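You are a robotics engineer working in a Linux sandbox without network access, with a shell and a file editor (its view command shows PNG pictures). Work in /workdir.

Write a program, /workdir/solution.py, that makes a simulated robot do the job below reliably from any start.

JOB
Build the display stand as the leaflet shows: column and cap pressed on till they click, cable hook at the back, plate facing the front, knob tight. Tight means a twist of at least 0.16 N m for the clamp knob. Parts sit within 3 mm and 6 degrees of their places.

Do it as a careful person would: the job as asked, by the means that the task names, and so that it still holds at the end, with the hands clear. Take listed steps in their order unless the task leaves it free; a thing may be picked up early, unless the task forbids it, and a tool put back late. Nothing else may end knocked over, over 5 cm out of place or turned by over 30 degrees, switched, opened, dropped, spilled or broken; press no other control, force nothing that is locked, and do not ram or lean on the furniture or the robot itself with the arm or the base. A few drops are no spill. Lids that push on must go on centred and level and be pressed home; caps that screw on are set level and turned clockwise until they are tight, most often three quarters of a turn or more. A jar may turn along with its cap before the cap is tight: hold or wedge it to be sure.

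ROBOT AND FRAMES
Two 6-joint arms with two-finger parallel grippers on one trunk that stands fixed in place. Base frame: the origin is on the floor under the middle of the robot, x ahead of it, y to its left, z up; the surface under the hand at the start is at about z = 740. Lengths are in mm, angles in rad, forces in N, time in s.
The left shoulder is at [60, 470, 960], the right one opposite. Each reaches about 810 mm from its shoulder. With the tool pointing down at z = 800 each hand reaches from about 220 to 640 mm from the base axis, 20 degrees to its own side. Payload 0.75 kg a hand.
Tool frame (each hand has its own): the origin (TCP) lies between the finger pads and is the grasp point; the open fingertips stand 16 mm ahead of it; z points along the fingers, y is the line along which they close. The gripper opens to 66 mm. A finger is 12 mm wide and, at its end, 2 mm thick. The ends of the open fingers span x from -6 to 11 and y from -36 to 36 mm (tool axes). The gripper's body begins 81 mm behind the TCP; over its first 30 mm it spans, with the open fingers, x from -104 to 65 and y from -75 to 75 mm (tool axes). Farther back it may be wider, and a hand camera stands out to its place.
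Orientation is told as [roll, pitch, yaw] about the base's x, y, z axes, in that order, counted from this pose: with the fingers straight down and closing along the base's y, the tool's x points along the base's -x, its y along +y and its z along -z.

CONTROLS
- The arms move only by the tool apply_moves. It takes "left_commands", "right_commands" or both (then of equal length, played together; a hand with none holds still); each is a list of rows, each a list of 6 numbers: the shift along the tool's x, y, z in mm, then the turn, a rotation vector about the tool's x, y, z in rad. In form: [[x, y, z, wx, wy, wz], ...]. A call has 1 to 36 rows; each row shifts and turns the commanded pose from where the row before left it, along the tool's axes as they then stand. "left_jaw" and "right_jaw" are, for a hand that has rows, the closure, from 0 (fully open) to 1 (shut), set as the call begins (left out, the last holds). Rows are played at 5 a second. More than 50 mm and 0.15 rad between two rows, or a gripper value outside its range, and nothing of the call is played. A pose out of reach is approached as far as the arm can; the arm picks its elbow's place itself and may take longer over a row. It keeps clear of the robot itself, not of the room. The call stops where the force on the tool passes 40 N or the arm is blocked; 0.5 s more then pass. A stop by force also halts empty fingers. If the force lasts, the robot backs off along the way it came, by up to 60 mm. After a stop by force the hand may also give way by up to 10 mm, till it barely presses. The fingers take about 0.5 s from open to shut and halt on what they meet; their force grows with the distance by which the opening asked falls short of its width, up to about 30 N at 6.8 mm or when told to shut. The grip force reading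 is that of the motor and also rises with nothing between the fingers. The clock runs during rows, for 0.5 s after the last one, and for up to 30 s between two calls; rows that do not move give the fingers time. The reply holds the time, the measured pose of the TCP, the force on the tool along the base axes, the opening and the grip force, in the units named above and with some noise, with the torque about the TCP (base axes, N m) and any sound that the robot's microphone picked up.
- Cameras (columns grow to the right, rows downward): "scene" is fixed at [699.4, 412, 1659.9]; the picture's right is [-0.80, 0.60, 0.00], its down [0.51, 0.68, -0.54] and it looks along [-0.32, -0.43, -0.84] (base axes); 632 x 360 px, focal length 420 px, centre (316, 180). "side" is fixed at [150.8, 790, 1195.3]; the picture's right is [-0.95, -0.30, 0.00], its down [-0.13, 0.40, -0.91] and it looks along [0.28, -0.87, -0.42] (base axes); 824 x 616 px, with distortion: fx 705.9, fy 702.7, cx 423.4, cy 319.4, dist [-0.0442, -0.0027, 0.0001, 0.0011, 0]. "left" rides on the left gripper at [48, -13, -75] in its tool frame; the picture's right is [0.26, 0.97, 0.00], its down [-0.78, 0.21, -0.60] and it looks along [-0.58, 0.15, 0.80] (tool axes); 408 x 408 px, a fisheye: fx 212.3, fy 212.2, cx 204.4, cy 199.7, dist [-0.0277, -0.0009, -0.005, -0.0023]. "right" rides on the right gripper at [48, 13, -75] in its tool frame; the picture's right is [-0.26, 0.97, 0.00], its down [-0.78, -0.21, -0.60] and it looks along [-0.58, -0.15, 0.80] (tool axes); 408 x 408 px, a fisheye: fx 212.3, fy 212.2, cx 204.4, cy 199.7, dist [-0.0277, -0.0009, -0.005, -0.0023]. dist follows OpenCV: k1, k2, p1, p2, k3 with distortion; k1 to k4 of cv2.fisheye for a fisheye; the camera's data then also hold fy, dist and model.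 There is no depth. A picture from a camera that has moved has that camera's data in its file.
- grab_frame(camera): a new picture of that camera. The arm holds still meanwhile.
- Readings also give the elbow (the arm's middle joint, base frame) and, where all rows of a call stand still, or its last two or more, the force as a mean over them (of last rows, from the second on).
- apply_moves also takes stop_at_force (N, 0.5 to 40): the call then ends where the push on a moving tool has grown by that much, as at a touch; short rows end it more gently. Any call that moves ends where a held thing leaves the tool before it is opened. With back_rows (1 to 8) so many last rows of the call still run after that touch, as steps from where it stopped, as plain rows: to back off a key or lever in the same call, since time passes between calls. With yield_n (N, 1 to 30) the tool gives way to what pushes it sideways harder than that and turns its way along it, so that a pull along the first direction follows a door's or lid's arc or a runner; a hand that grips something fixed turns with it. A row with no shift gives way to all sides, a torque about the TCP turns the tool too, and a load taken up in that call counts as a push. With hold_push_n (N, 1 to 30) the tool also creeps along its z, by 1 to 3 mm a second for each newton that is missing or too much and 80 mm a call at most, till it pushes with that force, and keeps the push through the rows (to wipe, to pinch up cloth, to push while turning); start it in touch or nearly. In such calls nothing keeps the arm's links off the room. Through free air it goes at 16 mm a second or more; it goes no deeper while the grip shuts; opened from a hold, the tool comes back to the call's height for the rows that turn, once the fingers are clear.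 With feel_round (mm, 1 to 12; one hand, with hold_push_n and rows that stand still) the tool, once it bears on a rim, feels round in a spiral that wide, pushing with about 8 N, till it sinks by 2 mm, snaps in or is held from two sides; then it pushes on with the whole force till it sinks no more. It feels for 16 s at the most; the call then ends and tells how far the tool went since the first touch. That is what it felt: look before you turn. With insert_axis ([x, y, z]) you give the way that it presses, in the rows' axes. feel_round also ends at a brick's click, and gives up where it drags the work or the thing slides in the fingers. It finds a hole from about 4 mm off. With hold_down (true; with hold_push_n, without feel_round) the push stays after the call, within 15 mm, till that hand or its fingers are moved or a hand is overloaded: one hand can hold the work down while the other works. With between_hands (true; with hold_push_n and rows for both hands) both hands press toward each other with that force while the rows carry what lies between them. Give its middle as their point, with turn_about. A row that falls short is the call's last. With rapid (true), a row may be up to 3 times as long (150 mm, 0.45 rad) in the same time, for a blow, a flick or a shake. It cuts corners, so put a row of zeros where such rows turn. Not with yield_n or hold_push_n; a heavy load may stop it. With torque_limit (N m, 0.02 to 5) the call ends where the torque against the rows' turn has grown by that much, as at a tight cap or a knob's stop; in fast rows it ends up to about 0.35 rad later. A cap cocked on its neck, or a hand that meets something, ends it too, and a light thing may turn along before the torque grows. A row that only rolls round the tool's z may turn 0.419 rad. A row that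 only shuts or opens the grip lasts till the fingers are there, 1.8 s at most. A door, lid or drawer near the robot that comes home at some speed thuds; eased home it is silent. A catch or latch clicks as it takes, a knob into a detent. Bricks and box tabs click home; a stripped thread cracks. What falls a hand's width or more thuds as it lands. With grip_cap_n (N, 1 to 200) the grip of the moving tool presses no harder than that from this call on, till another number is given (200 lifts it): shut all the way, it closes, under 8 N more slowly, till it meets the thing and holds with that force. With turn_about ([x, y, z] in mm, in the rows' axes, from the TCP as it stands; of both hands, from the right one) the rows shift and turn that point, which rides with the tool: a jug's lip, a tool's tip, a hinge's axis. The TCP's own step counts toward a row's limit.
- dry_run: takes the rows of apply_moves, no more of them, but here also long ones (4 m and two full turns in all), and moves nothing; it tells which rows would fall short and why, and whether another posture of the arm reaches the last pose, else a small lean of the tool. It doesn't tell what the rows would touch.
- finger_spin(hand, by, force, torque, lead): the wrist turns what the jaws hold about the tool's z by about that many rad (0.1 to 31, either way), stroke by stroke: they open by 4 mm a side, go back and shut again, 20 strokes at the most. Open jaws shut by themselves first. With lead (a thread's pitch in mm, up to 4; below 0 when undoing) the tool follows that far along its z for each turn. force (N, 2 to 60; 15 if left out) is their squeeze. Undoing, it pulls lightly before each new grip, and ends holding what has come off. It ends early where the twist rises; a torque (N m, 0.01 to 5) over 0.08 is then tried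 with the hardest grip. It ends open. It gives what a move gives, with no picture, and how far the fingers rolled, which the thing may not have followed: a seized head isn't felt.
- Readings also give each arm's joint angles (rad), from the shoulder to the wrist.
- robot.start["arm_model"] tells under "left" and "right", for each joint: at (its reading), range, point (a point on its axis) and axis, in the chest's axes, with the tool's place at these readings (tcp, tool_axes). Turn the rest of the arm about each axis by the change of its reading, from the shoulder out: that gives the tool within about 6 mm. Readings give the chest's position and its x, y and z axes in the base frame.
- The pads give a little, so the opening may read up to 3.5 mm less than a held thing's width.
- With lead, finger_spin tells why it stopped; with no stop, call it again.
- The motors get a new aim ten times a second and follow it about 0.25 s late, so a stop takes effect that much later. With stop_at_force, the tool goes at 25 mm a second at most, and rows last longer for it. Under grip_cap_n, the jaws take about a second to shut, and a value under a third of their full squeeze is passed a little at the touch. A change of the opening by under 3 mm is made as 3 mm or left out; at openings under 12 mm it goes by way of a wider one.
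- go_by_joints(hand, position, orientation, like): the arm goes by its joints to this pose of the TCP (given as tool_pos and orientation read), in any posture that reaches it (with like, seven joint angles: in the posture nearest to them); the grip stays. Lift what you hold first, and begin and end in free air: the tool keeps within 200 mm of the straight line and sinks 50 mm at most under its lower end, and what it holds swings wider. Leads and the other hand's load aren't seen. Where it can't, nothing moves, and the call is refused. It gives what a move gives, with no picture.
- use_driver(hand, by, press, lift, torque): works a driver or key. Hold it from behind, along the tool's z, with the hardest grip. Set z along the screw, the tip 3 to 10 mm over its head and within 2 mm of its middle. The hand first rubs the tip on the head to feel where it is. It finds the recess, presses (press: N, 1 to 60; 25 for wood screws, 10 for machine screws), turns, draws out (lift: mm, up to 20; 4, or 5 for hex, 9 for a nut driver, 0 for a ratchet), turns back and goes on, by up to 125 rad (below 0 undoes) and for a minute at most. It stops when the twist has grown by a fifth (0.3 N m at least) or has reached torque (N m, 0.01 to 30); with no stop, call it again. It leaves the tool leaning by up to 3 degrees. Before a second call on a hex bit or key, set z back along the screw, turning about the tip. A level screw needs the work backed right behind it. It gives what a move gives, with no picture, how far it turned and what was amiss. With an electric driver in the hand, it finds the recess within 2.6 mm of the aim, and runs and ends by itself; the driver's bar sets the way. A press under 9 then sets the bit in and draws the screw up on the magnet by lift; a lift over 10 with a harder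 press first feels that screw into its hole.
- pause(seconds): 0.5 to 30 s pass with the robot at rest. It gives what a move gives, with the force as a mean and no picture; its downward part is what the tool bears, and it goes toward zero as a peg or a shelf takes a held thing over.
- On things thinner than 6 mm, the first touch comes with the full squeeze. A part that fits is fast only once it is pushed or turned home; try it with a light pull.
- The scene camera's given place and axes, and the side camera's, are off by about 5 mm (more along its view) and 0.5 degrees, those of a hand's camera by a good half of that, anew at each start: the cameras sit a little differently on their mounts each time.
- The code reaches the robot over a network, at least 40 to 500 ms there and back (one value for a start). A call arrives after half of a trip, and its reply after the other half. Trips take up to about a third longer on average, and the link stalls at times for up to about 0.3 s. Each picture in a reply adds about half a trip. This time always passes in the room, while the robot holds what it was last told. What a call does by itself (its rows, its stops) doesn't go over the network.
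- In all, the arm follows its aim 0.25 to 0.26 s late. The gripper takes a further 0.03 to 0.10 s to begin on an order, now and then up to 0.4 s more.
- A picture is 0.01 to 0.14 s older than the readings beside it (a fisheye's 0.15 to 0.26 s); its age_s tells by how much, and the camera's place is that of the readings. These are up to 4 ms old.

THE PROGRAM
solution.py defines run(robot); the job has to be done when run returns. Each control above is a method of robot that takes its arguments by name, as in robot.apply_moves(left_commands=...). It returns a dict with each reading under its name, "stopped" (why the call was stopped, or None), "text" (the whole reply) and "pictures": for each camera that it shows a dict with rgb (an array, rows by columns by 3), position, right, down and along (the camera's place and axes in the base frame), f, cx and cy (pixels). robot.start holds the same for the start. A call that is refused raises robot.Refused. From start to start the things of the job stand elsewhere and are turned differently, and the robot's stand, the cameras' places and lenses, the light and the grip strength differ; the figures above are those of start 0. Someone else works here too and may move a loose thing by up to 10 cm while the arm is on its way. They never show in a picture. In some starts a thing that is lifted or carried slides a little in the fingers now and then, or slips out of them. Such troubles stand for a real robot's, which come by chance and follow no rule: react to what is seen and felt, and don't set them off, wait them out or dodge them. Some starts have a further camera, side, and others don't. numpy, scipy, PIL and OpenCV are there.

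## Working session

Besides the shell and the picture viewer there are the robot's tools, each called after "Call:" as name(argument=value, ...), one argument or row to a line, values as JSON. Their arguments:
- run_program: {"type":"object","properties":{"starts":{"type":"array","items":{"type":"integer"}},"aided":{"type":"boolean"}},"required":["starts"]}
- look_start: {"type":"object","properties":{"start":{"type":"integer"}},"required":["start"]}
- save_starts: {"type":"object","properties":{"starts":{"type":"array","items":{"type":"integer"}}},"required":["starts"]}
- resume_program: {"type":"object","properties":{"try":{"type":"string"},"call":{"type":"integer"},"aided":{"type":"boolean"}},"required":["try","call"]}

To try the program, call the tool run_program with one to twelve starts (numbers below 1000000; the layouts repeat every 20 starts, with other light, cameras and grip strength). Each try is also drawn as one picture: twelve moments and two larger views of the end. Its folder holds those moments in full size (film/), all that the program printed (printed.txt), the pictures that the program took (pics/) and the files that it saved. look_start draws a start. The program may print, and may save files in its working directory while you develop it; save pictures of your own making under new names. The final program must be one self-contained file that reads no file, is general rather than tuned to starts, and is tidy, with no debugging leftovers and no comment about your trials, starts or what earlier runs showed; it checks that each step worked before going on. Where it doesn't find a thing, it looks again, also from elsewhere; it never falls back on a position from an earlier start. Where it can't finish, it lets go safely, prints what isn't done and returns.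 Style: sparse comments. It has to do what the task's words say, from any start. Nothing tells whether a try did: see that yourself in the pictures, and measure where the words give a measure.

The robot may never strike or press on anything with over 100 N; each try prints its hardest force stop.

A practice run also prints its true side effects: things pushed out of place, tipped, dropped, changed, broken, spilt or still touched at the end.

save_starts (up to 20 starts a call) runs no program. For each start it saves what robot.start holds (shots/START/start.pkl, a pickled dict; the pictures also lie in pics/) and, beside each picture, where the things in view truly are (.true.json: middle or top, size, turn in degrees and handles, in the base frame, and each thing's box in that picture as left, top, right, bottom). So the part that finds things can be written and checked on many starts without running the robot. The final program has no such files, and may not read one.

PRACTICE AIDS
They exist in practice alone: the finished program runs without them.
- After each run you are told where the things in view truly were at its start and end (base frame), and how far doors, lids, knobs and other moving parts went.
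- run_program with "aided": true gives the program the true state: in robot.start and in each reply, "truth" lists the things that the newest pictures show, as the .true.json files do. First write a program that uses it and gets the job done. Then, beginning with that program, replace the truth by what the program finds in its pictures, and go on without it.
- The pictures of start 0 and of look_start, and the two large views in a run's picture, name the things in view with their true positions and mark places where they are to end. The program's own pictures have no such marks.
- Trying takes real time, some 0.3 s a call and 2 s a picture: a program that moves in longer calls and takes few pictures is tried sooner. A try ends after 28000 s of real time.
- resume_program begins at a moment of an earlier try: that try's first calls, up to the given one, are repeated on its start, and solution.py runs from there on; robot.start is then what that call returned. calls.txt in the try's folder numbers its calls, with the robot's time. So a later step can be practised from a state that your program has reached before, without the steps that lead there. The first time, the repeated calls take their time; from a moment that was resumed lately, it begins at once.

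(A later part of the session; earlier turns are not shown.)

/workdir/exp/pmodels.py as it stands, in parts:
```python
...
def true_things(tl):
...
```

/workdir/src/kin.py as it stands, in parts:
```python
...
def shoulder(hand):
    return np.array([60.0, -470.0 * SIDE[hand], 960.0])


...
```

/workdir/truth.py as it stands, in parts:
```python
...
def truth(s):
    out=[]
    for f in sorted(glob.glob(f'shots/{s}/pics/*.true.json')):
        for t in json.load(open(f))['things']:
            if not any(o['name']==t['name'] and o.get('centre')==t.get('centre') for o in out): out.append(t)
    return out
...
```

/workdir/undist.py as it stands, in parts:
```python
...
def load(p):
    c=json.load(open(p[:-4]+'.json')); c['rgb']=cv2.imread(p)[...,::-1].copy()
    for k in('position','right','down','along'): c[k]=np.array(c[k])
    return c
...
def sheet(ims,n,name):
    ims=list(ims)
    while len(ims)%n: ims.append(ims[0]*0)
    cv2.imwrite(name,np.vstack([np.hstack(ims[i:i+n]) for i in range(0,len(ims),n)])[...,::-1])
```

```bash
cd /workdir && cat src/view.py exp/pmodels.py dev.py truth.py D.json
```

```text
class View:
    """One picture, its lens, and the pose of the tool that carries the camera."""

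    def __init__(self, picture, tool=None, mount=None, width=None):
        self.rgb = np.ascontiguousarray(picture["rgb"])
        self.image = self.rgb.astype(np.float32)
        self.f = np.array([picture["f"], picture.get("fy", picture["f"])])
        self.c = np.array([picture["cx"], picture["cy"]])
        self.dist = np.asarray(picture.get("dist", np.zeros(5)), float)
        self.fisheye = picture.get("model") == "fisheye"
        axes = Rotation.from_matrix(np.c_[picture["right"], picture["down"], picture["along"]]).as_matrix()
        self.given = pose(picture["position"], axes)
        self.tool = self.given if tool is None else tool
        self.mount = np.eye(4) if mount is None else mount
        self.width = width
        self.held = []

    @property
    def camera(self):
        return self.tool @ self.mount

    def project(self, P):
        x, y, z = P[..., 0], P[..., 1], P[..., 2]
        k = self.dist
        if self.fisheye:
            r = np.hypot(x, y) + 1e-9
            t = np.arctan2(r, z)
            t2 = np.minimum(t, 1.3) ** 2
            s = t * (1 + t2 * (k[0] + t2 * (k[1] + t2 * (k[2] + t2 * k[3])))) / r
        else:
            z = np.maximum(z, 1e-3)
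            r2 = np.minimum((x * x + y * y) / (z * z), 1.5)
            s = (1 + r2 * (k[0] + r2 * k[1])) / z
        return P[..., :2] * s[..., None] * self.f + self.c

    def rays(self, uv):
        xy = (np.asarray(uv, float) - self.c) / self.f
        rd = np.linalg.norm(xy, axis=-1) + 1e-9
        r, k = rd, self.dist
        for _ in range(6):
            r2 = np.minimum(r, 1.3) ** 2
            r = rd / (1 + r2 * (k[0] + r2 * (k[1] + (r2 * (k[2] + r2 * k[3]) if self.fisheye else 0))))
        t = r if self.fisheye else np.arctan(r)
        return np.concatenate([xy * (np.sin(t) / rd)[..., None], np.cos(t)[..., None]], -1)

    def inside(self, uv, border=3):
        h, w = self.rgb.shape[:2]
        ok = (uv[..., 0] > border) & (uv[..., 0] < w - 1 - border) & (uv[..., 1] > border) & (uv[..., 1] < h - 1 - border)
        if self.fisheye:
            ok &= np.linalg.norm(uv - self.c, axis=-1) < LENS_CIRCLE * self.f[0] - border
        return ok

    def sample(self, uv, image=None):
        image = self.image if image is None else image
        flat = uv.reshape(-1, 2).astype(np.float32)
        count = len(flat)
        flat = np.concatenate([flat, np.zeros((-count % 1024 or (1024 if not count else 0), 2), np.float32)])
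        out = cv2.remap(image, flat.reshape(-1, 1024, 2), None, cv2.INTER_LINEAR, borderMode=cv2.BORDER_REPLICATE)
        return out.reshape((len(flat),) + image.shape[2:])[:count].reshape(uv.shape[:-1] + image.shape[2:])

    def behind_hand(self, P, margin=1.5):
        """Which points, given in the camera's frame, the gripper hides."""
        if self.width is None:
            return np.zeros(len(P), bool)
        Q, eye = apply(self.mount, P), self.mount[:3, 3]
        hidden = unit(Q - eye)[:, 2] < 0.07
        for s in (1, -1):
            flip, shift = np.array([1, s, 1]), np.array([0, self.width / 2, 0])
            hidden |= FINGER.blocked(Q * flip - shift, eye * flip - shift, margin)
        return hidden

    def edges(self, shape, T, others=(), spacing=3.0, own=False):
        """The visible edge points of a shape at the pose T (in the frame that self.tool is given in)."""
        X = inv(self.camera) @ T
        eye = inv(X)[:3, 3]
        near = max(np.linalg.norm(eye - shape.centre) - 0.5 * shape.reach, 60)
        stride = max(1, int(round(spacing * near / self.f[0] / shape.step)))
        p, t, m, w, contour = shape.outline(eye, stride)
        pc = apply(X, p)
        keep = self.inside(self.project(pc), 4)
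        if not own:
            keep[keep] = ~self.behind_hand(pc[keep])
        for other, place in others:
            Y = inv(place) @ T
            if keep.any() and may_hide(other, inv(place) @ self.camera, apply(Y, shape.centre), shape.reach):
                keep[keep] = ~other.blocked(apply(Y, p[keep] + 0.5 * m[keep]), apply(Y, eye))
        return p[keep], t[keep], m[keep], w[keep], contour[keep]

    def linearise(self, X, p, t, m):
        """Pixel places, outward pixel normals, and pixels gained along them for each mm (camera axes)."""
        pc = apply(X, p)
        uv = self.project(pc)
        J = np.stack([(self.project(pc + 0.01 * e) - uv) / 0.01 for e in np.eye(3)], -1)
        d = unit(np.einsum("nij,nj->ni", J, t @ X[:3, :3].T))
        n = np.c_[d[:, 1], -d[:, 0]]
        n *= np.where(dot(n, np.einsum("nij,nj->ni", J, m @ X[:3, :3].T)) < 0, -1, 1)[:, None]
        return pc, uv, n, np.einsum("ni,nij->nj", n, J)

    def profiles(self, uv, n, reach):
        """Across each edge point: offsets in pixels, the colour step there and its strength from 0 to 1."""
        s = np.arange(-reach - 1, reach + 1.01, 0.5)
        tangent = np.c_[-n[:, 1], n[:, 0]]
        spots = uv[:, None, None] + s[None, :, None, None] * n[:, None, None] \
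            + np.array([-1.5, -0.5, 0.5, 1.5])[None, None, :, None] * tangent[:, None, None]
        colour = self.sample(spots).mean(2)
        step = np.linalg.norm(colour[:, 3:] - colour[:, :-3], axis=-1) / np.sqrt(3)
        level = (colour[:, 3:] + colour[:, :-3]).mean(-1) / 2
        return (s[3:] + s[:-3]) / 2, step, step ** 2 / (step ** 2 + (3.0 + 0.08 * level) ** 2)

    def search(self, uv, n, spread):
        """The offset of the likeliest picture edge near each point, and how strong it is."""
        s, step, strength = self.profiles(uv, n, np.ceil(2.2 * spread + 0.5))
        a, b, c = step[:, :-2], step[:, 1:-1], step[:, 2:]
        merit = np.where((b >= a) & (b > c), strength[:, 1:-1] * b ** 0.3, 0) * np.exp(-0.5 * (s[1:-1] / (1.3 * spread)) ** 2)
        i, k = np.arange(len(uv)), merit.argmax(1)
        a, b, c = a[i, k], b[i, k], c[i, k]
        offset = s[k + 1] + 0.25 * np.clip((a - c) / np.minimum(a - 2 * b + c, -1e-6), -1, 1)
        return offset, strength[i, k + 1] * (merit[i, k] > 0)


def may_hide(shape, camera, target, reach):
    eye = camera[:3, 3]
    f = np.clip((shape.centre - eye) @ (target - eye) / np.sum((target - eye) ** 2), 0, 1)
    return np.linalg.norm(eye + f * (target - eye) - shape.centre) < shape.reach + reach


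class Unknown:
    """A pose to be estimated, with a prior: sigmas in mm and rad, along the prior's own axes."""

    def __init__(self, T, sigma=None, prior=None):
        self.T = T.copy()
        self.prior = T.copy() if prior is None else prior
        self.sigma = None if sigma is None else np.asarray(sigma, float)
        self.spread = np.zeros(6)


def difference(A, B):
    D = inv(A) @ B
    return np.r_[D[:3, 3], logrot(D)]


def moved(T, d):
    return T @ pose(d[:3], rotvec(d[3:]))


class Sight:
    """A shape seen in a view: ties the tool's pose to the thing's."""

    def __init__(self, view, tool, shape, thing, others=(), own=False, spacing=3.0):
        self.view, self.tool, self.shape, self.thing = view, tool, shape, thing
        self.others, self.own, self.spacing = others, own, spacing
        self.score = self.count = self.support = 0

    def refresh(self):
        self.view.tool = self.tool.T
        others = [(s, T.T if isinstance(T, Unknown) else T) for s, T in self.others]
        self.found = self.view.edges(self.shape, self.thing.T, others, self.spacing, self.own)

    def measure(self, spread):
        p, t, m, w, _ = self.found
        view = self.view
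        X = inv(self.tool.T @ view.mount) @ self.thing.T
        pc, uv, n, g = view.linearise(X, p, t, m)
        offset, strength = view.search(uv, n, spread)
        weight = w * strength ** 2 / (1 + (offset / (0.6 * spread)) ** 2) ** 2
        gb, gt = g @ X[:3, :3], g @ view.mount[:3, :3].T
        self.count = w.sum()
        self.support = np.sum(w * strength * np.exp(-0.5 * (offset / 0.8) ** 2))
        self.score = self.support / (self.count + 3)
        return offset, weight, -np.c_[gt, np.cross(apply(view.mount, pc), gt)], np.c_[gb, np.cross(p, gb)]


def solve(sights, spreads=(4, 3, 2, 1.5, 1, 1), noise=1.0):
    """Moves the unknown poses till the shapes' edges lie on the pictures' edges."""
    free = []
    for s in sights:
        free += [u for u in (s.tool, s.thing) if u.sigma is not None and u not in free]
    size = 6 * len(free)
    for index, spread in enumerate(spreads):
        H, b = np.zeros((size, size)), np.zeros(size)
        for i, u in enumerate(free):
            k = slice(6 * i, 6 * i + 6)
            J = np.eye(6)
            J[:3, :3] = u.prior[:3, :3].T @ u.T[:3, :3]
            J /= u.sigma[:, None]
            H[k, k] += J.T @ J
            b[k] -= J.T @ (difference(u.prior, u.T) / u.sigma)
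        for s in sights:
            if index % 2 == 0:
                s.refresh()
            if not len(s.found[0]):
                s.score = s.count = s.support = 0
                continue
            offset, weight, Jtool, Jthing = s.measure(spread)
            J = np.zeros((len(offset), size))
            for u, Ju in ((s.tool, Jtool), (s.thing, Jthing)):
                if u.sigma is not None:
                    J[:, 6 * free.index(u):6 * free.index(u) + 6] += Ju
            weight = weight / (noise * spread) ** 2
            H += J.T @ (J * weight[:, None])
            b += J.T @ (weight * offset)
        if not size:
            break
        covariance = np.linalg.inv(H)
        d = covariance @ b
        for i, u in enumerate(free):
            u.T = moved(u.T, d[6 * i:6 * i + 6])
            u.spread = np.sqrt(np.diag(covariance)[6 * i:6 * i + 6])
    for s in sights:
        s.view.tool = s.tool.T
LENS_CIRCLE=1.055
D=dict(b_r=12,b_t=8,b_f=1.0,b_x=150,b_y=320,
 f_front=150,f_back=-30,f_wf=88,f_wb=50,f_r=20,f_t=12,f_f=1.5,st_w=30,st_h=56,st_c=6,st_tap=2.5,
 c_w=35.5,c_in=31,c_band=12,c_bw=36,c_r=2.5,
 bo_w=56,bo_tap=4,bo_in=38,bo_r=4,bo_h=20,
 cl_w=47,cl_in=38,cl_r=4,cl_h=14,hk_y=10,hk_x=49,hk_z=7,hk_r=2.5,hk_e=32,hk_c=5,
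 sp_w=45,sp_in=38,sp_r=4,sp_h=35,sp_f=0.7,
 a_w=49,a_in=38,a_r=4,a_h=32,a_bw=28,a_x=70,a_sr=4,a_top=79,a_bh=32,
 w_r=13,w_in=4.5,w_h=5,k_r=16,k_in=4,k_h=17,k_b=3,
 cp_w=37,cp_r=3,cp_z=10,cp_h=18,cp_pw=29,cp_c=2,cp_tap=1.5,
 p_r=12,p_in=4.5,p_h=26,p_nw=16,p_nz0=3,p_nz1=23,p_x0=45,p_x1=49,p_s=92,p_zc=13,p_cr=6,
 A_x=7.6,A_z=16,B_x=-1.1,B_z=15.4,C_x=-25.1,C_y=6.9,D_x=19.5,D_y=6,E_y=26,A_y=0.05,B_y=0.0,A_t=1.5,F_x=10.1,F_y=3.95,G_x=17.5,G_y=20.1,H_x=-1.75,H_y=0.37)
import os,json
if os.path.exists('D.json'): D.update(json.load(open('D.json')))
def build(n,D=D):
    g=type('G',(),D); s=Shape()
    if n=='board':
        s.step=3; s.prism(rect(-g.b_x,g.b_x,-g.b_y,g.b_y,g.b_r),g.b_r,-g.b_t,0,fillet=g.b_f,rims=(0.3,1),sides=0)
    if n=='foot':
        s.step=2
        s.prism(np.array([[g.f_front-g.f_r,-g.f_wf],[g.f_front-g.f_r,g.f_wf],[g.f_back+g.f_r,g.f_wb],[g.f_back+g.f_r,-g.f_wb]]),g.f_r,0,g.f_t,fillet=g.f_f,rims=(0.4,1))
        s.prism(square(g.st_w,0.3),0.3,g.f_t,g.st_h-g.st_c,fillet=0.1,rims=(0.5,0))
        s.prism(square(g.st_w,0.3),0.3,g.st_h-g.st_c,g.st_h,taper=g.st_tap,fillet=0.1,rims=(0,1))
    if n=='column':
        s.prism(square(g.c_bw,g.c_r),g.c_r,0,g.c_band,fillet=0.3,bore=(square(g.c_in,0.5),0.5))
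        s.prism(square(g.c_w,g.c_r),g.c_r,g.c_band,200,fillet=0.3,bore=(square(g.c_in,0.5),0.5),rims=(0,1))
    if n=='boot': s.prism(square(g.bo_w,g.bo_r),g.bo_r,0,g.bo_h,taper=g.bo_tap,bore=(square(g.bo_in,0.5),0.5))
    if n=='clip':
        s.prism(square(g.cl_w,g.cl_r),g.cl_r,0,g.cl_h,bore=(square(g.cl_in,0.5),0.5))
        y,x,c=g.hk_y,g.hk_x,g.hk_c
        s.wire(lift([[-23.5,-y],[-x+c,-y],[-x,-y+c],[-x,y-c],[-x+c,y],[-g.hk_e,y]],g.hk_z),g.hk_r)
    if n=='spacer': s.prism(square(g.sp_w,g.sp_r),g.sp_r,0,g.sp_h,fillet=g.sp_f,bore=(square(g.sp_in,0.5),0.5))
    if n=='arm':
        s.prism(square(g.a_w,g.a_r),g.a_r,0,g.a_h,bore=(square(g.a_in,0.5),0.5))
        s.prism(rect(22,g.a_x,-g.a_bw/2,g.a_bw/2,0.1),0.1,0,g.a_bh,sides=0) if 0 else None
        r=g.a_bw/2
        s.prism(rect(22,g.a_x+0.1,-r,r,0.1),0.1,0,g.a_bh,sides=0)
        s.prism(square(2*r,r)+[g.a_x,0],r,0,g.a_bh)
        s.prism(square(2*g.a_sr,g.a_sr)+[g.a_x,0],g.a_sr,g.a_bh,g.a_top,rims=(0.3,1))
    if n=='washer': s.prism(square(2*g.w_r,g.w_r),g.w_r,0,g.w_h,bore=(square(2*g.w_in,g.w_in),g.w_in))
    if n=='knob':
        s.prism(square(2*g.k_r,g.k_r),g.k_r,g.k_b,g.k_h,bore=(square(2*g.k_in,g.k_in),g.k_in))
    if n=='cap':
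        s.prism(square(g.cp_pw,1),1,0,g.cp_z,rims=(0.5,0))
        s.prism(square(g.cp_w,g.cp_r),g.cp_r,g.cp_z,g.cp_h,fillet=g.cp_tap)
    if n=='plate':
        s.prism(square(2*g.p_r,g.p_r),g.p_r,0,g.p_h,bore=(square(2*g.p_in,g.p_in),g.p_in))
        s.prism(rect(7,g.p_x0+1,-g.p_nw/2,g.p_nw/2,0.5),0.5,g.p_nz0,g.p_nz1,sides=0)
        s.prism(square(g.p_s,g.p_cr),g.p_cr,g.p_x0,g.p_x1,frame=pose([0,0,g.p_zc],ry(np.pi/2)),fillet=0.5)
    if n=='finger':
        A,B,C,Dd,E=np.array([[g.A_x,g.A_y,g.A_z],[g.B_x,g.B_y,g.B_z],[g.C_x,g.C_y,-52],[g.D_x,g.D_y,-40],[g.D_x,g.E_y,-40]])
        A2=A+[0,g.A_t,0]
        s.solid([A,B,C,Dd,E,A2,[10.1,3.95,12],B+[0,1.5,0],[-22,7.5,-60],[-22,26,-60],[20,8,-60],[20,26,-60]])
        s.solid([[x,y,z] for y in (7.5,26.5) for x,z in ((19,-40),(26,-46),(29.5,-52),(28,-58),(21,-62),(19,-62))])
        s.solid([[x,y,z] for x in(-18,21) for y in(8,26.5) for z in(-60,-81)])
        s.pts=(A,B,C,Dd,E,A2)
    return s.done()
FINGER=build('finger')
def tips(width,D=D):
    A,B,C,Dd,E,A2=build('finger',D).pts
    s=Shape(1.0); s.corners=[np.array([A,C])]
    for sg in(1,-1):
        f=lambda p:(p+[0,width/2,0])*[1,sg,1]; m=lambda v:np.array(v)*[1,sg,1]
        s.edge(f(A),f(B),m([0,-1,0]),m([0,0,1]),weight=2)
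        s.edge(f(np.array([D['H_x'],D['H_y'],12])),f(C),m([0,-1,0.1]),m([-1,0,0.3]))
        s.edge(f(np.array([D['F_x'],D['F_y'],12])),f(np.array([D['G_x'],D['G_y'],-25])),m([1,0,0.2]),m([0,1,0.3]))
    return s.done()
NAMES={'display stand foot':('foot',(60,0,28)),'column boot':('boot',(0,0,10)),'cable clip':('clip',(-14,0,7)),'height spacer':('spacer',(0,0,17.5)),'stand arm':('arm',(29.5,0,39.5)),'swivel washer':('washer',(0,0,2.5)),'mounting plate':('plate',(18.5,0,13)),'stand column':('column',(0,0,100)),'clamp knob':('knob',(0,0,8.5)),'column cap':('cap',(0,0,9)),'cream parts board':('board',(0,0,26))}
def true_things(tl):
    out=[]
    for t in tl:
        if t['name'] not in NAMES: continue
        n,c=NAMES[t['name']]; R=rz(np.radians(t['yaw']-90))
        if n=='plate': R=R@ry(np.radians(3))
        T=pose(np.array(t['centre'])-R@c,R)
        if n not in('plate','washer') and not t['tilt']: T[2,3]=748 if n=='board' else t['foot_top_z'][0]
        out.append((n,T,t['tilt']))
    return out
def overlay(sights,scale=3,gamma=0.7,crop=None):
    v=sights[0].view
    im=cv2.resize((255*(v.rgb/255.)**gamma).astype(np.uint8),None,fx=scale,fy=scale,interpolation=cv2.INTER_CUBIC)
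    for s in sights:
        s.refresh(); p,t,m,w,c=s.found
        if not len(p): continue
        pc,uv,n,g=v.linearise(inv(v.camera)@s.thing.T,p,t,m); o,st=v.search(uv,n,1)
        for q,a,b in zip(uv,o,st):
            cv2.circle(im,tuple(((q+0.5)*scale*16-8).astype(int)),16,(0,255,0) if abs(a)<0.8 and b>0.3 else (255,0,255),-1,cv2.LINE_AA,4)
    return im
import sys,pickle,glob,time
for f in ('src/kin.py','src/shape.py','src/view.py','exp/pmodels.py'): exec(open(f).read())
from undist import sheet
from truth import truth
np.set_printoptions(suppress=True,linewidth=160,precision=2)
def mount0(h):
    s=SIDE[h]; R=Rotation.from_matrix(np.c_[[-s*0.2555,0.967,0],[-0.7753,-s*0.205,-0.597],[-0.577,-s*0.153,0.802]]).as_matrix()
    return pose([48.3,s*13,-74.3],R)
def jac(sh2,p,t,eye,d):
    p2,t2,*_=sh2.outline(eye)
    if not len(p2): return np.zeros_like(p)
    k=(np.linalg.norm(p[:,None]-p2[None],axis=2)+20*(1-np.abs(t@t2.T))).argmin(1)
    v=(p2[k]-p); v-=dot(v,t)[:,None]*t
    return np.where(np.linalg.norm(v,axis=1,keepdims=True)<2.2*d,v/d,0)
def mounts(L):
    out={}
    for h in SIDE:
        P=[(l[3],l[4][h+'_width']) for l in L if l[0]=='pic' and l[2]==h and l[4][h+'_width']>10][:8]
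        u=Unknown(np.eye(4),[2.5]*3+[0.005]*3)
        solve([Sight(View(p,np.eye(4),mount0(h),w),u,tips(w),Unknown(np.eye(4)),own=True) for p,w in P],(8,6,4,3,2,1.5,1,1))
        out[h]=u.T@mount0(h)
    return out
import json,glob,pickle
def truth(s):
    out=[]
    for f in sorted(glob.glob(f'shots/{s}/pics/*.true.json')):
        for t in json.load(open(f))['things']:
            if not any(o['name']==t['name'] and o.get('centre')==t.get('centre') for o in out): out.append(t)
    return out
if __name__=='__main__':
    T={s:truth(s) for s in range(20)}
    names=sorted({t['name'] for s in T for t in T[s]})
    for n in names:
        print('==',n)
        L=[]
        for s in T:
            for t in T[s]:
                if t['name']==n:
                    if 'size' not in t: L.append(f'{s}:{t}'); continue
                    L.append(f"{s}:({t['centre'][0]:.0f},{t['centre'][1]:.0f},{t['centre'][2]:.0f} y{t['yaw']:.0f}"+(f" t{t['tilt']}" if t['tilt'] else '')+')')
        print(' '.join(L))
    for s in range(20):
        d=pickle.load(open(f'shots/{s}/start.pkl','rb'))
        print(s,[ (k,p['rgb'].shape[:2],round(p['f'])) for k,p in d['pictures'].items() if k!='right'])
{"b_r": 13.36179733895085, "b_x": 150.4282135249645, "b_y": 320.8499702580586, "f_front": 145.25801110377785, "f_back": -35.038594623649075, "f_wf": 78.31351790194238, "f_wb": 49.35407540283443, "f_r": 25.71347230382874, "f_t": 14.530608245726237, "f_f": 6.233248493011538, "st_w": 28.595683483853687, "st_c": 7.7534999736819605, "st_tap": 1.7483627888505184, "c_w": 36.09298330254083, "c_in": 29.241811785926608, "c_band": 11.812896538744637, "c_bw": 35.839057077390734, "c_r": 4.3379315843118125, "bo_w": 56.61873464390941, "bo_tap": 4.988974223654031, "bo_in": 37.56728604912494, "bo_r": 4.8771228305749155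, "bo_h": 19.568861503205376, "cl_w": 47.09517959352241, "cl_in": 38.05659101380142, "cl_r": 4.689185421643763, "hk_y": 12.025683957421899, "hk_x": 47.4014369751466, "hk_z": 6.948119235622013, "hk_r": 2.8417636675667, "hk_c": 5.599813813805922, "sp_w": 44.81812494480785, "sp_in": 37.31847504893157, "sp_r": 4.25682286749937, "sp_f": 0.5536576852237904, "a_w": 48.96430254999819, "a_in": 37.421788980688625, "a_r": 4.7547042638156265, "a_h": 34.254490805664, "a_bw": 25.951797499394235, "a_x": 70.11248381637516, "a_sr": 3.385879843942591, "a_top": 78.78081498200511, "a_bh": 34.31593863786556, "w_r": 12.76873346403207, "w_in": 4.218928288648146, "w_h": 5.188881798472895, "k_r": 15.542560177791964, "k_in": 3.8671287752574326, "k_h": 16.867141177701956, "k_b": 5.1191010726388475, "cp_w": 37.04818113284766, "cp_r": 3.6937517156782453, "cp_z": 6.014616324320317, "cp_pw": 26.418912168080023, "cp_tap": 2.573778652393662, "p_r": 12.795003713582641, "p_in": 3.8378474744835542, "p_h": 26.29470841692235, "p_nw": 13.824019773396833, "p_nz0": 0.6321579901225786, "p_nz1": 26.244711203374642, "p_x0": 45.00062567401697, "p_x1": 48.16806511716899, "p_s": 92.25849438181959, "p_zc": 13.430587531030858, "p_cr": 9.144476047256406}
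```

View /workdir/start0/pics/000_side.png

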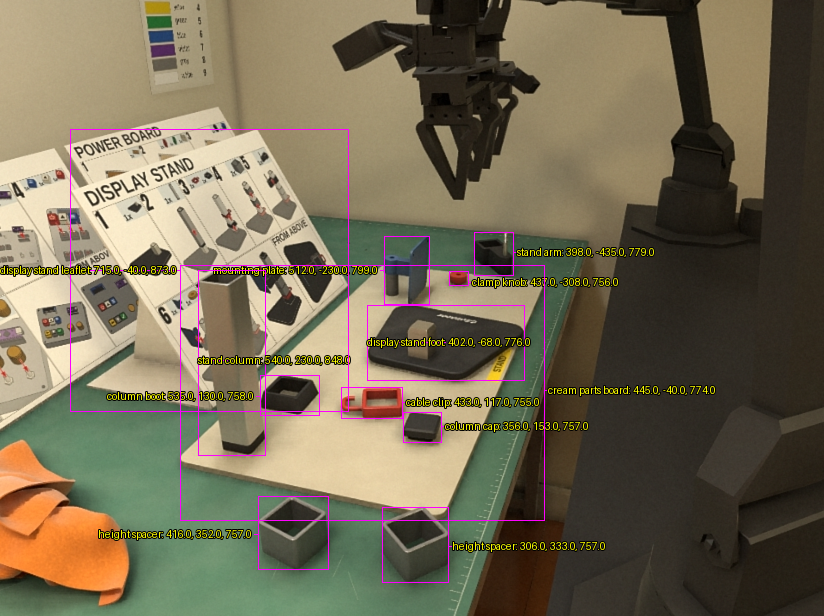

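View /workdir/start0/pics/000_scene.png

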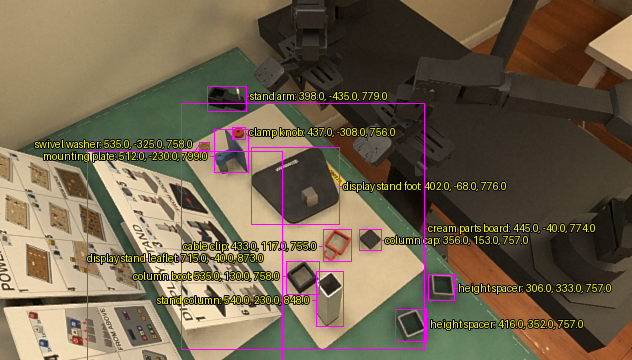

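```bash
cd /workdir && cat exp/base.py exp/e3.py t4.py undist.py && ls pics && python3 -c "
from truth import truth
for t in truth(0): print(t)
"
```

```text
import pickle
LOG=[]
class Rig:
    def __init__(s,robot):
        s.robot=robot; s.r=robot.start; s.tag=''
    def T(s,h): return tool_pose(s.r,h)
    def rows(s,h,rows,**kw):
        for i in range(0,len(rows),36):
            s.r=s.robot.apply_moves(**{h+'_commands':[[float(x) for x in q] for q in rows[i:i+36]]},**kw)
            LOG.append(('move',s.tag,h,rows[i:i+36],{k:v for k,v in s.r.items() if k!='pictures'}))
            if s.r['stopped']: print('STOP',s.r['stopped']); break
        return s.r
    def go(s,h,G,step=35,**kw):
        A=s.T(h); qa=inverse(h,A); qb=inverse(h,G)
        if qb is None: print('unreachable',G[:3,3]); return False
        n=int(max(np.linalg.norm(G[:3,3]-A[:3,3])/step,np.abs(qb-qa).sum()/0.2,np.linalg.norm(logrot(inv(A)@G))/0.1))+1
        Ts=[pose(A[:3,3]+(G[:3,3]-A[:3,3])*i/n,forward(h,qa+(qb-qa)*i/n)[:3,:3]) for i in range(n+1)]
        rows=[list((inv(a)@b)[:3,3])+list(logrot(inv(a)@b)) for a,b in zip(Ts,Ts[1:])]
        s.rows(h,rows+[[0]*6],**kw); return True
    def shot(s,cam):
        p=s.robot.grab_frame(camera=cam)['pictures'][cam]
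        LOG.append(('pic',s.tag,cam,p,{k:v for k,v in s.r.items() if k!='pictures'}))
        return p
def save():
    pickle.dump(LOG,open('log.pkl','wb'))
def run(robot):
    rng=np.random.default_rng(0); out=[]
    for h,G in (('right',aim([400,-140,900],0.6,0.2)),('left',aim([380,90,1010],-0.6,0.3))):
        C=tool_pose(robot.start,h)
        def play(Ts,tag,**kw):
            nonlocal C
            rows=[]
            for T in Ts: D=inv(C)@T; rows.append([float(x) for x in np.r_[D[:3,3],logrot(D)]]); C=T
            r=robot.apply_moves(**{h+'_commands':rows},**kw)
            out.append((h,tag,C.copy(),{k:v for k,v in r.items() if k!='pictures'})); return r
        qa,qb=inverse(h,C),inverse(h,G)
        play([forward(h,qa+(qb-qa)*i/12) for i in range(1,13)],'go')
        for k in range(3):
            r=robot.pause(seconds=2*k+1); out.append((h,'pause',C.copy(),{k:v for k,v in r.items() if k!='pictures'}))
        for i in range(14):
            q=qb+rng.choice([-1,1],6)*0.03*(1 if i<8 else 0.4)
            play([forward(h,q)]*2,'out'); play([forward(h,qb)],'back')
        for i in range(6):
            s=rng.choice([-1,1],6)
            play([forward(h,qb+s*a) for a in (0.018,0.018,-0.014,-0.014,0.011,0.011,-0.009,-0.009,0.007,0.007,-0.005,-0.005,0.003,0.003,-0.002,-0.002,0)],'dither')
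        for i in range(2):
            play([pose([0,0,-3*k])@G for k in range(1,8)],'down'); play([pose([0,0,-3*k])@G for k in range(6,-1,-1)],'up')
        for j in range(6):
            for sg in (1,-1):
                for k in range(1,7):
                    q=inverse(h,C); q[j]+=sg*0.004; play([forward(h,q)],f'j{j}')
        play([forward(h,qb+(qa-qb)*i/12) for i in range(1,13)],'home')
    pickle.dump(out,open('log.pkl','wb'))
exec(open('dev.py').read())
from scipy.optimize import least_squares
sets=pickle.load(open('sets2.pkl','rb'))
data={}
for f,TH,V in sets:
    for h,v,u,T0,r,tag,sc in V:
        if tag=='hand': continue
        data.setdefault((f.split('start')[1],h),[]).append((joints(r,h),T0,u.T,tag))
def model(h,q,T0,x):
    F=forward(h,q); w=F[:3,3]-F[:3,2]*HAND-shoulder(h)
    rad=np.hypot(*w[:2]); e=UPPER*np.sin(q[1]+ELBOW_OFFSET); az=w[:2]/rad; tz=F[:2,2]@az
    dq=x[:6].copy(); dq[1]+=x[18]*(rad-450)/300; dq[2]+=x[19]*(rad-e-250)/300; dq[4]+=x[20]*tz
    return pose(x[12:15]*100,None)@pose([400,0,750])@pose(R=rotvec(x[15:18]))@pose([-400,0,-750])@T0@inv(F)@forward(h,q+dq)@pose(x[6:9]*100,rotvec(x[9:12]))
for name,idx in (('dq',range(6)),('dq+toolrot',[*range(6),9,10]),('dq+tool',range(12)),('dq+base',[*range(6),*range(12,18)]),('dq+sag',[*range(6),18,19,20]),('dq+tool+base',range(18)),('all',range(21))):
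    idx=list(idx); out=[]; 
    for (s,h),d in data.items():
        def res(y):
            x=np.zeros(21); x[idx]=y
            return np.concatenate([difference(model(h,q,T0,x),T)/[.5,.5,.5,.003,.003,.003] for q,T0,T,_ in d]+[y/0.04])
        r=least_squares(res,np.zeros(len(idx)),loss='soft_l1'); e=r.fun[:-len(idx)].reshape(-1,6)
        out.append(np.r_[np.sqrt((e[:,:3]**2).sum(1).mean())*.5,np.degrees(np.sqrt((e[:,3:]**2).sum(1).mean())*.003)])
        if name=='all': print(s,h,np.degrees(r.x[:6]).round(1),(r.x[6:9]*100).round(1),np.degrees(r.x[9:12]).round(1),(r.x[12:15]*100).round(1),np.degrees(r.x[15:]).round(1))
    print(name,np.array(out).T)
import numpy as np, cv2, json
def load(p):
    c=json.load(open(p[:-4]+'.json')); c['rgb']=cv2.imread(p)[...,::-1].copy()
    for k in('position','right','down','along'): c[k]=np.array(c[k])
    return c
def proj(c,P):
    d=P-c['position']; x=d@c['right']; y=d@c['down']; z=d@c['along']
    if c.get('model')=='fisheye':
        r=np.hypot(x,y)+1e-9; t=np.arctan2(r,z); k=c['dist']; t2=t*t
        td=t*(1+t2*(k[0]+t2*(k[1]+t2*(k[2]+t2*k[3]))))
        return np.stack([c['cx']+c['f']*td*x/r,c['cy']+c['fy']*td*y/r],-1)
    x=x/z;y=y/z
    if 'dist' in c:
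        k=c['dist'];r2=x*x+y*y;s=1+k[0]*r2+k[1]*r2*r2
        x,y=x*s+2*k[2]*x*y+k[3]*(r2+2*x*x),y*s+k[2]*(r2+2*y*y)+2*k[3]*x*y
    return np.stack([c['cx']+c['f']*x,c['cy']+c.get('fy',c['f'])*y],-1)
def plane(c,o,u,v,w,h,s):
    X,Y=np.meshgrid(np.arange(w*s)/s,np.arange(h*s)/s)
    uv=proj(c,np.array(o)+X[...,None]*np.array(u)+Y[...,None]*np.array(v)).astype(np.float32)
    return cv2.remap(c['rgb'],uv[...,0],uv[...,1],cv2.INTER_CUBIC)
def unproj(c,uv):
    uv=np.array(uv,float); x=(uv[...,0]-c['cx'])/c['f']; y=(uv[...,1]-c['cy'])/c.get('fy',c['f'])
    if c.get('model')=='fisheye':
        td=np.hypot(x,y)+1e-9; t=td.copy(); k=c['dist']
        for _ in range(10):
            t2=t*t; t=td/(1+t2*(k[0]+t2*(k[1]+t2*(k[2]+t2*k[3]))))
        d=np.stack([np.sin(t)*x/td,np.sin(t)*y/td,np.cos(t)],-1)
    else: d=np.stack([x,y,x*0+1],-1)
    return d@np.array([c['right'],c['down'],c['along']])
def zoom(c,uv,half=0.4,n=400,gamma=1.0):
    a=unproj(c,uv); a/=np.linalg.norm(a); r=np.cross(a,[0,0,1.]) if abs(a[2])<0.995 else -c['right']; r=r-a*(r@a); r/=np.linalg.norm(r); d=np.cross(a,r)
    X,Y=np.meshgrid(np.linspace(-half,half,n),np.linspace(-half,half,n))
    m=proj(c,c['position']+100*(a+X[...,None]*r+Y[...,None]*d)).astype(np.float32)
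    im=cv2.remap(c['rgb'],m[...,0],m[...,1],cv2.INTER_CUBIC)
    return (255*(im/255.)**gamma).astype(np.uint8)
def sheet(ims,n,name):
    ims=list(ims)
    while len(ims)%n: ims.append(ims[0]*0)
    cv2.imwrite(name,np.vstack([np.hstack(ims[i:i+n]) for i in range(0,len(ims),n)])[...,::-1])
a.png
a0.png
a1.png
b.png
scenes0.png
scenes1.png
{'name': 'display stand foot', 'centre': [402.0, -68.0, 776.0], 'size': [207.0, 180.0, 56.0], 'yaw': -7.0, 'tilt': 0, 'foot_top_z': [748.0, 804.0], 'box': [39, 45, 142, 161]}
{'name': 'column boot', 'centre': [535.0, 130.0, 758.0], 'size': [56.0, 56.0, 20.0], 'yaw': -90.0, 'tilt': 0, 'foot_top_z': [748.0, 768.0], 'box': [150, 184, 180, 213]}
{'name': 'cable clip', 'centre': [433.0, 117.0, 755.0], 'size': [47.0, 75.0, 14.0], 'yaw': -69.0, 'tilt': 0, 'foot_top_z': [748.0, 762.0], 'box': [152, 133, 181, 172]}
{'name': 'height spacer', 'centre': [416.0, 352.0, 757.0], 'size': [45.0, 45.0, 35.0], 'yaw': 164.0, 'tilt': 0, 'foot_top_z': [740.0, 775.0], 'box': [267, 163, 299, 187]}
{'name': 'height spacer', 'centre': [306.0, 333.0, 757.0], 'size': [45.0, 45.0, 35.0], 'yaw': -41.0, 'tilt': 0, 'foot_top_z': [740.0, 775.0], 'box': [280, 111, 316, 149]}
{'name': 'stand arm', 'centre': [398.0, -435.0, 779.0], 'size': [49.0, 108.0, 79.0], 'yaw': -146.0, 'tilt': 0, 'foot_top_z': [740.0, 819.0], 'box': [-14, 89, 5, 126]}
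{'name': 'swivel washer', 'centre': [535.0, -325.0, 758.0], 'size': [26.0, 26.0, 5.0], 'yaw': -90.0, 'tilt': 0, 'foot_top_z': [756.0, 761.0]}
{'name': 'mounting plate', 'centre': [512.0, -230.0, 799.0], 'size': [92.0, 61.0, 92.0], 'yaw': -90.0, 'tilt': 3, 'foot_top_z': [751.0, 846.0], 'box': [-4, 136, 44, 175]}
{'name': 'stand column', 'centre': [540.0, 230.0, 848.0], 'size': [36.0, 36.0, 200.0], 'yaw': -90.0, 'tilt': 0, 'foot_top_z': [748.0, 948.0], 'box': [195, 202, 225, 295]}
{'name': 'clamp knob', 'centre': [437.0, -308.0, 756.0], 'size': [32.0, 32.0, 17.0], 'yaw': 61.0, 'tilt': 0, 'foot_top_z': [748.0, 765.0], 'box': [4, 115, 18, 133]}
{'name': 'column cap', 'centre': [356.0, 153.0, 757.0], 'size': [37.0, 37.0, 18.0], 'yaw': 5.0, 'tilt': 0, 'foot_top_z': [748.0, 766.0], 'box': [186, 110, 211, 135]}
{'name': 'cream parts board', 'centre': [445.0, -40.0, 774.0], 'size': [640.0, 300.0, 68.0], 'yaw': -90.0, 'tilt': 0, 'foot_top_z': [740.0, 808.0], 'box': [-18, 15, 277, 229]}
{'name': 'display stand leaflet', 'centre': [715.0, -40.0, 873.0], 'size': [420.0, 193.0, 265.0], 'yaw': -90.0, 'tilt': 0, 'foot_top_z': [740.0, 1005.0], 'box': [15, 209, 180, 352]}
```

```bash
cd /workdir && cat > t6.py <<'E'
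exec(open('dev.py').read())
rows={}
for s in range(20):
    for n,T,tilt in true_things(truth(s)):
        p=T[:3,3]; yaw=np.degrees(np.arctan2(T[1,0],T[0,0]))
        dl=np.linalg.norm((p-shoulder('left'))[:2]); dr=np.linalg.norm((p-shoulder('right'))[:2])
        rows.setdefault(n,[]).append(f"{s}:({p[0]:.0f},{p[1]:.0f} {yaw:.0f}°{'t%d'%tilt if tilt else ''} {'L%.0f'%dl if dl<dr else 'R%.0f'%dr})")
for n in rows: print(n,' '.join(rows[n]))
E
python3 t6.py; python3 - <<'E'
import sys; sys.path.insert(0,'/workdir')
import os; os.chdir('/workdir')
from truth import truth
for s in (2,3,5,8,14,17,18):
    print(s,[t for t in truth(s) if t['name']=='stand column'])
E
```

```text
foot 0:(409,-8 -97° R579) 1:(380,-92 69° R496) 2:(505,-140 -180° R554) 3:(422,-122 99° R502) 4:(401,-71 96° R525) 5:(423,-36 26° R566) 6:(416,19 -109° L574) 7:(555,-140 -180° R595) 8:(505,-40 -180° R619) 9:(288,-91 -2° R442) 10:(555,-90 -180° R624) 11:(505,-40 -180° R619) 12:(382,-17 -6° R556) 13:(432,-57 -4° R556) 14:(605,-40 -180° R694) 15:(505,-40 -180° R619) 16:(442,-84 81° R543) 17:(495,-55 -95° R601) 18:(505,-40 -180° R619) 19:(595,-97 -178° R652)
boot 0:(535,130 -180° L584) 1:(573,154 86° L603) 2:(535,30 -180° L647) 3:(540,102 81° L605) 4:(549,146 33° L587) 5:(300,-64 3° R472) 6:(535,130 -180° L584) 7:(585,30 -180° L685) 8:(535,130 -180° L584) 9:(357,121 -5° L458) 10:(517,183 -8° L540) 11:(527,109 4° L590) 12:(529,149 -5° L568) 13:(640,86 53° L696) 14:(630,162 -15° L648) 15:(557,134 -52° L600) 16:(535,130 -180° L584) 17:(569,51 168° L659) 18:(307,196 106° L369) 19:(646,58 99° L716)
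clip 0:(420,112 -159° L508) 1:(413,161 116° L469) 2:(290,-75 61°t13 R457) 3:(423,146 -171° L487) 4:(425,130 -180° L499) 5:(290,12 -115°t14 L512) 6:(447,187 106° L479) 7:(473,65 104° L578) 8:(425,130 -180° L499) 9:(512,-83 116° R595) 10:(475,80 -180° L569) 11:(425,130 -180° L499) 12:(424,168 5° L473) 13:(519,154 179° L557) 14:(407,28 33° L562) 15:(468,208 20° L485) 16:(425,130 -180° L499) 17:(295,-13 130° R514) 18:(418,143 -91° L485) 19:(526,47 -9° L629)
spacer 0:(416,352 74° L375) 0:(306,333 -131° L282) 1:(398,343 -149° L361) 1:(283,275 -158°t10 L296) 2:(392,251 -163° L398) 2:(293,194 -17°t9 L361) 3:(289,279 173°t10 L298) 3:(431,270 -41° L421) 4:(429,288 -47°t13 L411) 4:(308,221 -166° L351) 5:(432,288 161° L414) 5:(342,289 -124° L335) 6:(360,217 -174° L392) 6:(337,291 -108°t13 L330) 7:(331,172 31°t10 L403) 7:(473,207 -81°t11 L490) 8:(422,332 86° L387) 8:(327,368 -66° L286) 9:(361,305 144° L343) 9:(395,218 -87° L419) 10:(438,165 71° L486) 10:(394,307 -108° L372) 11:(350,329 -10° L322) 11:(326,235 20° L355) 12:(446,293 -22°t12 L425) 12:(307,326 -40° L286) 13:(519,283 20°t15 L496) 13:(446,242 -125° L448) 14:(547,239 -13° L539) 14:(449,356 47° L405) 15:(319,328 -150° L295) 15:(413,302 -62°t9 L391) 16:(284,261 -36°t12 L306) 16:(396,219 -164° L419) 17:(378,177 2° L432) 17:(309,205 -54° L364) 18:(290,287 -94°t9 L294) 18:(427,346 30° L387) 19:(538,290 171° L511) 19:(397,206 15° L428)
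arm 0:(414,-459 124° R355) 1:(323,-345 -62°t8 R291) 2:(376,-402 77° R324) 3:(349,-417 -4° R293) 4:(306,-302 -23° R297) 5:(375,-377 146°t8 R329) 6:(344,-359 118° R305) 7:(349,-386 13° R301) 8:(274,-278 84°t12 R287) 9:(307,-295 -59° R303) 10:(406,-452 0° R347) 11:(308,-305 -95° R298) 12:(319,-415 -27° R265) 13:(423,-311 52° R396) 14:(483,-233 -146° R486) 15:(339,-350 83° R304) 16:(359,-279 82° R355) 17:(386,-380 174° R338) 18:(339,-289 153° R333) 19:(433,-348 87° R393)
washer 0:(535,-325 -180° R497) 1:(535,-325 -180° R497) 2:(535,-425 -180° R477) 3:(535,-325 -180° R497) 4:(535,-325 -180° R497) 5:(528,-315 179° R493) 6:(535,-325 -180° R497) 7:(585,-425 -180° R527) 8:(535,-325 -180° R497) 9:(485,-375 -180° R435) 10:(585,-375 -180° R534) 11:(535,-325 -180° R497) 12:(535,-325 -180° R497) 13:(627,-327 -178° R585) 14:(635,-325 -180° R593) 15:(535,-325 -180° R497) 16:(535,-325 -180° R497) 17:(535,-375 -180° R484) 18:(535,-325 -180° R497) 19:(635,-380 -178° R582)
plate 0:(531,-230 -180°t3 R529) 1:(531,-230 -180°t3 R529) 2:(531,-330 -180°t3 R492) 3:(531,-230 -180°t3 R529) 4:(531,-230 -180°t3 R529) 5:(526,-219 179°t3 R529) 6:(531,-230 -180°t3 R529) 7:(581,-330 -180°t3 R540) 8:(531,-230 -180°t3 R529) 9:(481,-280 -180°t3 R462) 10:(581,-280 -180°t3 R555) 11:(534,-251 165°t8 R522) 12:(531,-230 -180°t3 R529) 13:(621,-231 -178°t3 R610) 14:(631,-230 -180°t3 R620) 15:(531,-230 -180°t3 R529) 16:(531,-230 -180°t3 R529) 17:(531,-280 -180°t3 R508) 18:(531,-230 -180°t3 R529) 19:(628,-285 -178°t3 R597)
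column 0:(540,230 -180° L537) 1:(540,230 -180° L537) 2:(551,108 -96°t90 L610) 3:(526,247 65°t90 L517) 4:(540,230 -180° L537) 5:(556,210 -86°t90 L560) 6:(540,230 -180° L537) 7:(590,130 -180° L630) 8:(543,195 -94°t90 L556) 9:(490,180 -180° L519) 10:(590,180 -180° L604) 11:(540,230 -180° L537) 12:(540,230 -180° L537) 13:(616,228 -178° L606) 14:(677,296 -18°t90 L641) 15:(540,230 -180° L537) 16:(540,230 -180° L537) 17:(550,168 -94°t90 L576) 18:(557,237 -85°t90 L549) 19:(619,175 -178° L632)
knob 0:(437,-308 -29° R410) 1:(444,-345 94° R404) 2:(455,-425 -180° R398) 3:(447,-293 -76° R426) 4:(455,-325 -180° R421) 5:(448,-313 179° R419) 6:(460,-316 -113° R429) 7:(517,-413 91° R461) 8:(455,-325 -180° R421) 9:(405,-375 -180° R358) 10:(505,-375 -180° R455) 11:(455,-325 -180° R421) 12:(455,-325 -180° R421) 13:(547,-329 -178° R507) 14:(555,-325 -180° R516) 15:(438,-303 -108° R413) 16:(471,-342 59° R430) 17:(455,-375 -180° R406) 18:(455,-325 -180° R421) 19:(555,-383 -178° R503)
cap 0:(356,153 -85° L434) 1:(345,130 -180° L444) 2:(388,56 10° L528) 3:(332,137 -109° L430) 4:(345,130 -180° L444) 5:(355,167 137° L423) 6:(355,128 -153° L452) 7:(402,14 -65° L570) 8:(330,165 -42° L407) 9:(295,80 -180° L455) 10:(375,87 -170° L496) 11:(339,163 -9° L415) 12:(337,156 -84° L419) 13:(408,123 100° L491) 14:(448,160 77° L497) 15:(345,130 -180° L444) 16:(345,130 -180° L444) 17:(359,105 -15° L472) 18:(345,130 -180° L444) 19:(428,68 -178° L545)
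board 0:(445,-40 -180° R577) 1:(445,-40 -180° R577) 2:(445,-140 -180° R507) 3:(445,-40 -180° R577) 4:(445,-40 -180° R577) 5:(443,-28 179° R585) 6:(445,-40 -180° R577) 7:(495,-140 -180° R546) 8:(445,-40 -180° R577) 9:(395,-90 -180° R507) 10:(495,-90 -180° R578) 11:(445,-40 -180° R577) 12:(445,-40 -180° R577) 13:(529,-44 -178° R634) 14:(545,-40 -180° R648) 15:(445,-40 -180° R577) 16:(445,-40 -180° R577) 17:(445,-90 -180° R541) 18:(445,-40 -180° R577) 19:(535,-99 -178° R603)
2 [{'name': 'stand column', 'centre': [551.0, 108.0, 766.0], 'size': [36.0, 36.0, 200.0], 'yaw': -6.0, 'tilt': 90, 'foot_top_z': [748.0, 784.0], 'box': [158, 161, 196, 255]}]
3 [{'name': 'stand column', 'centre': [526.0, 247.0, 766.0], 'size': [36.0, 36.0, 200.0], 'yaw': 155.0, 'tilt': 90, 'foot_top_z': [748.0, 784.0], 'box': [174, 164, 235, 240]}]
5 [{'name': 'stand column', 'centre': [556.0, 210.0, 766.0], 'size': [36.0, 36.0, 200.0], 'yaw': 4.0, 'tilt': 90, 'foot_top_z': [748.0, 784.0], 'box': [176, 166, 208, 244]}]
8 [{'name': 'stand column', 'centre': [543.0, 195.0, 766.0], 'size': [36.0, 36.0, 200.0], 'yaw': -4.0, 'tilt': 90, 'foot_top_z': [748.0, 784.0], 'box': [162, 165, 204, 251]}]
14 [{'name': 'stand column', 'centre': [677.0, 296.0, 764.0], 'size': [36.0, 36.0, 200.0], 'yaw': 72.0, 'tilt': 90, 'foot_top_z': [740.0, 787.0], 'box': [162, 202, 219, 264]}]
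17 [{'name': 'stand column', 'centre': [550.0, 168.0, 766.0], 'size': [36.0, 36.0, 200.0], 'yaw': -4.0, 'tilt': 90, 'foot_top_z': [748.0, 784.0], 'box': [162, 169, 248, 237]}]
18 [{'name': 'stand column', 'centre': [557.0, 237.0, 766.0], 'size': [36.0, 36.0, 200.0], 'yaw': 5.0, 'tilt': 90, 'foot_top_z': [748.0, 784.0], 'box': [179, 183, 208, 260]}]
```

```bash
cd /workdir && ls runs/002_start2/pics runs/003_start0/pics | head -80; python3 - <<'E'
import pickle
L=pickle.load(open('/workdir/runs/003_start0/log.pkl','rb'))
print([(i,l[1],l[2]) for i,l in enumerate(L) if l[0]=='pic'])
L=pickle.load(open('/workdir/runs/002_start2/log.pkl','rb'))
print([(i,l[1],l[2]) for i,l in enumerate(L) if l[0]=='pic'])
E
```

```text
runs/002_start2/pics:
000_left.json
000_left.png
000_right.json
000_right.png
000_scene.json
000_scene.png
000_side.json
000_side.png
004_left.json
004_left.png
006_left.json
006_left.png
008_left.json
008_left.png
011_left.json
011_left.png
015_right.json
015_right.png
017_right.json
017_right.png
019_right.json
019_right.png
022_right.json
022_right.png
024_right.json
024_right.png
026_right.json
026_right.png

runs/003_start0/pics:
000_left.json
000_left.png
000_right.json
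000_right.png
000_scene.json
000_scene.png
000_side.json
000_side.png
005_left.json
005_left.png
010_left.json
010_left.png
016_left.json
016_left.png
021_left.json
021_left.png
026_left.json
026_left.png
032_left.json
032_left.png
038_left.json
038_left.png
043_left.json
043_left.png
048_left.json
048_left.png
053_left.json
053_left.png
058_left.json
058_left.png
063_left.json
063_left.png
068_left.json
068_left.png
073_left.json
073_left.png
078_left.json
078_left.png
083_left.json
083_left.png
090_right.json
090_right.png
095_right.json
095_right.png
100_right.json
100_right.png
105_right.json
105_right.png
109_right.json
[(4, 'height spacer', 'left'), (8, 'height spacer', 'left'), (12, 'height spacer', 'left'), (16, 'height spacer', 'left'), (20, 'column cap', 'left'), (24, 'column cap', 'left'), (28, 'column cap', 'left'), (32, 'column cap', 'left'), (36, 'cable clip', 'left'), (40, 'cable clip', 'left'), (44, 'cable clip', 'left'), (48, 'cable clip', 'left'), (52, 'column boot', 'left'), (56, 'column boot', 'left'), (60, 'column boot', 'left'), (64, 'column boot', 'left'), (70, 'stand arm', 'right'), (74, 'stand arm', 'right'), (78, 'stand arm', 'right'), (82, 'stand arm', 'right'), (86, 'clamp knob', 'right'), (90, 'clamp knob', 'right'), (94, 'clamp knob', 'right'), (98, 'clamp knob', 'right'), (102, 'swivel washer', 'right'), (106, 'swivel washer', 'right'), (110, 'swivel washer', 'right'), (114, 'swivel washer', 'right'), (118, 'mounting plate', 'right'), (122, 'mounting plate', 'right'), (126, 'mounting plate', 'right'), (130, 'mounting plate', 'right'), (134, 'display stand foot', 'right'), (138, 'display stand foot', 'right'), (142, 'display stand foot', 'right'), (146, 'display stand foot', 'right'), (153, 'steps', 'right'), (158, 'steps', 'right'), (163, 'steps',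 'right'), (168, 'steps', 'right'), (173, 'steps', 'right'), (178, 'steps', 'right'), (183, 'steps', 'right'), (188, 'steps', 'right'), (193, 'steps', 'right'), (198, 'steps', 'right'), (203, 'steps', 'right'), (208, 'steps', 'right')]Traceback (most recent call last):
  File "<stdin>", line 4, in <module>
FileNotFoundError: [Errno 2] No such file or directory: '/workdir/runs/002_start2/log.pkl'
```

```bash
cd /workdir && cat > t7.py <<'E'
exec(open('dev.py').read())
from undist import plane
L=pickle.load(open('runs/003_start0/log.pkl','rb'))
ims=[]
for i in (153,168,183,198):
    c=dict(L[i][3])
    for k in('position','right','down','along'): c[k]=np.array(c[k])
    ims.append(cv2.resize(c['rgb'],None,fx=1.8,fy=1.8,interpolation=cv2.INTER_CUBIC))
sheet(ims,2,'pics/a.png')
E
python3 t7.py
```

```text
(no output)
```

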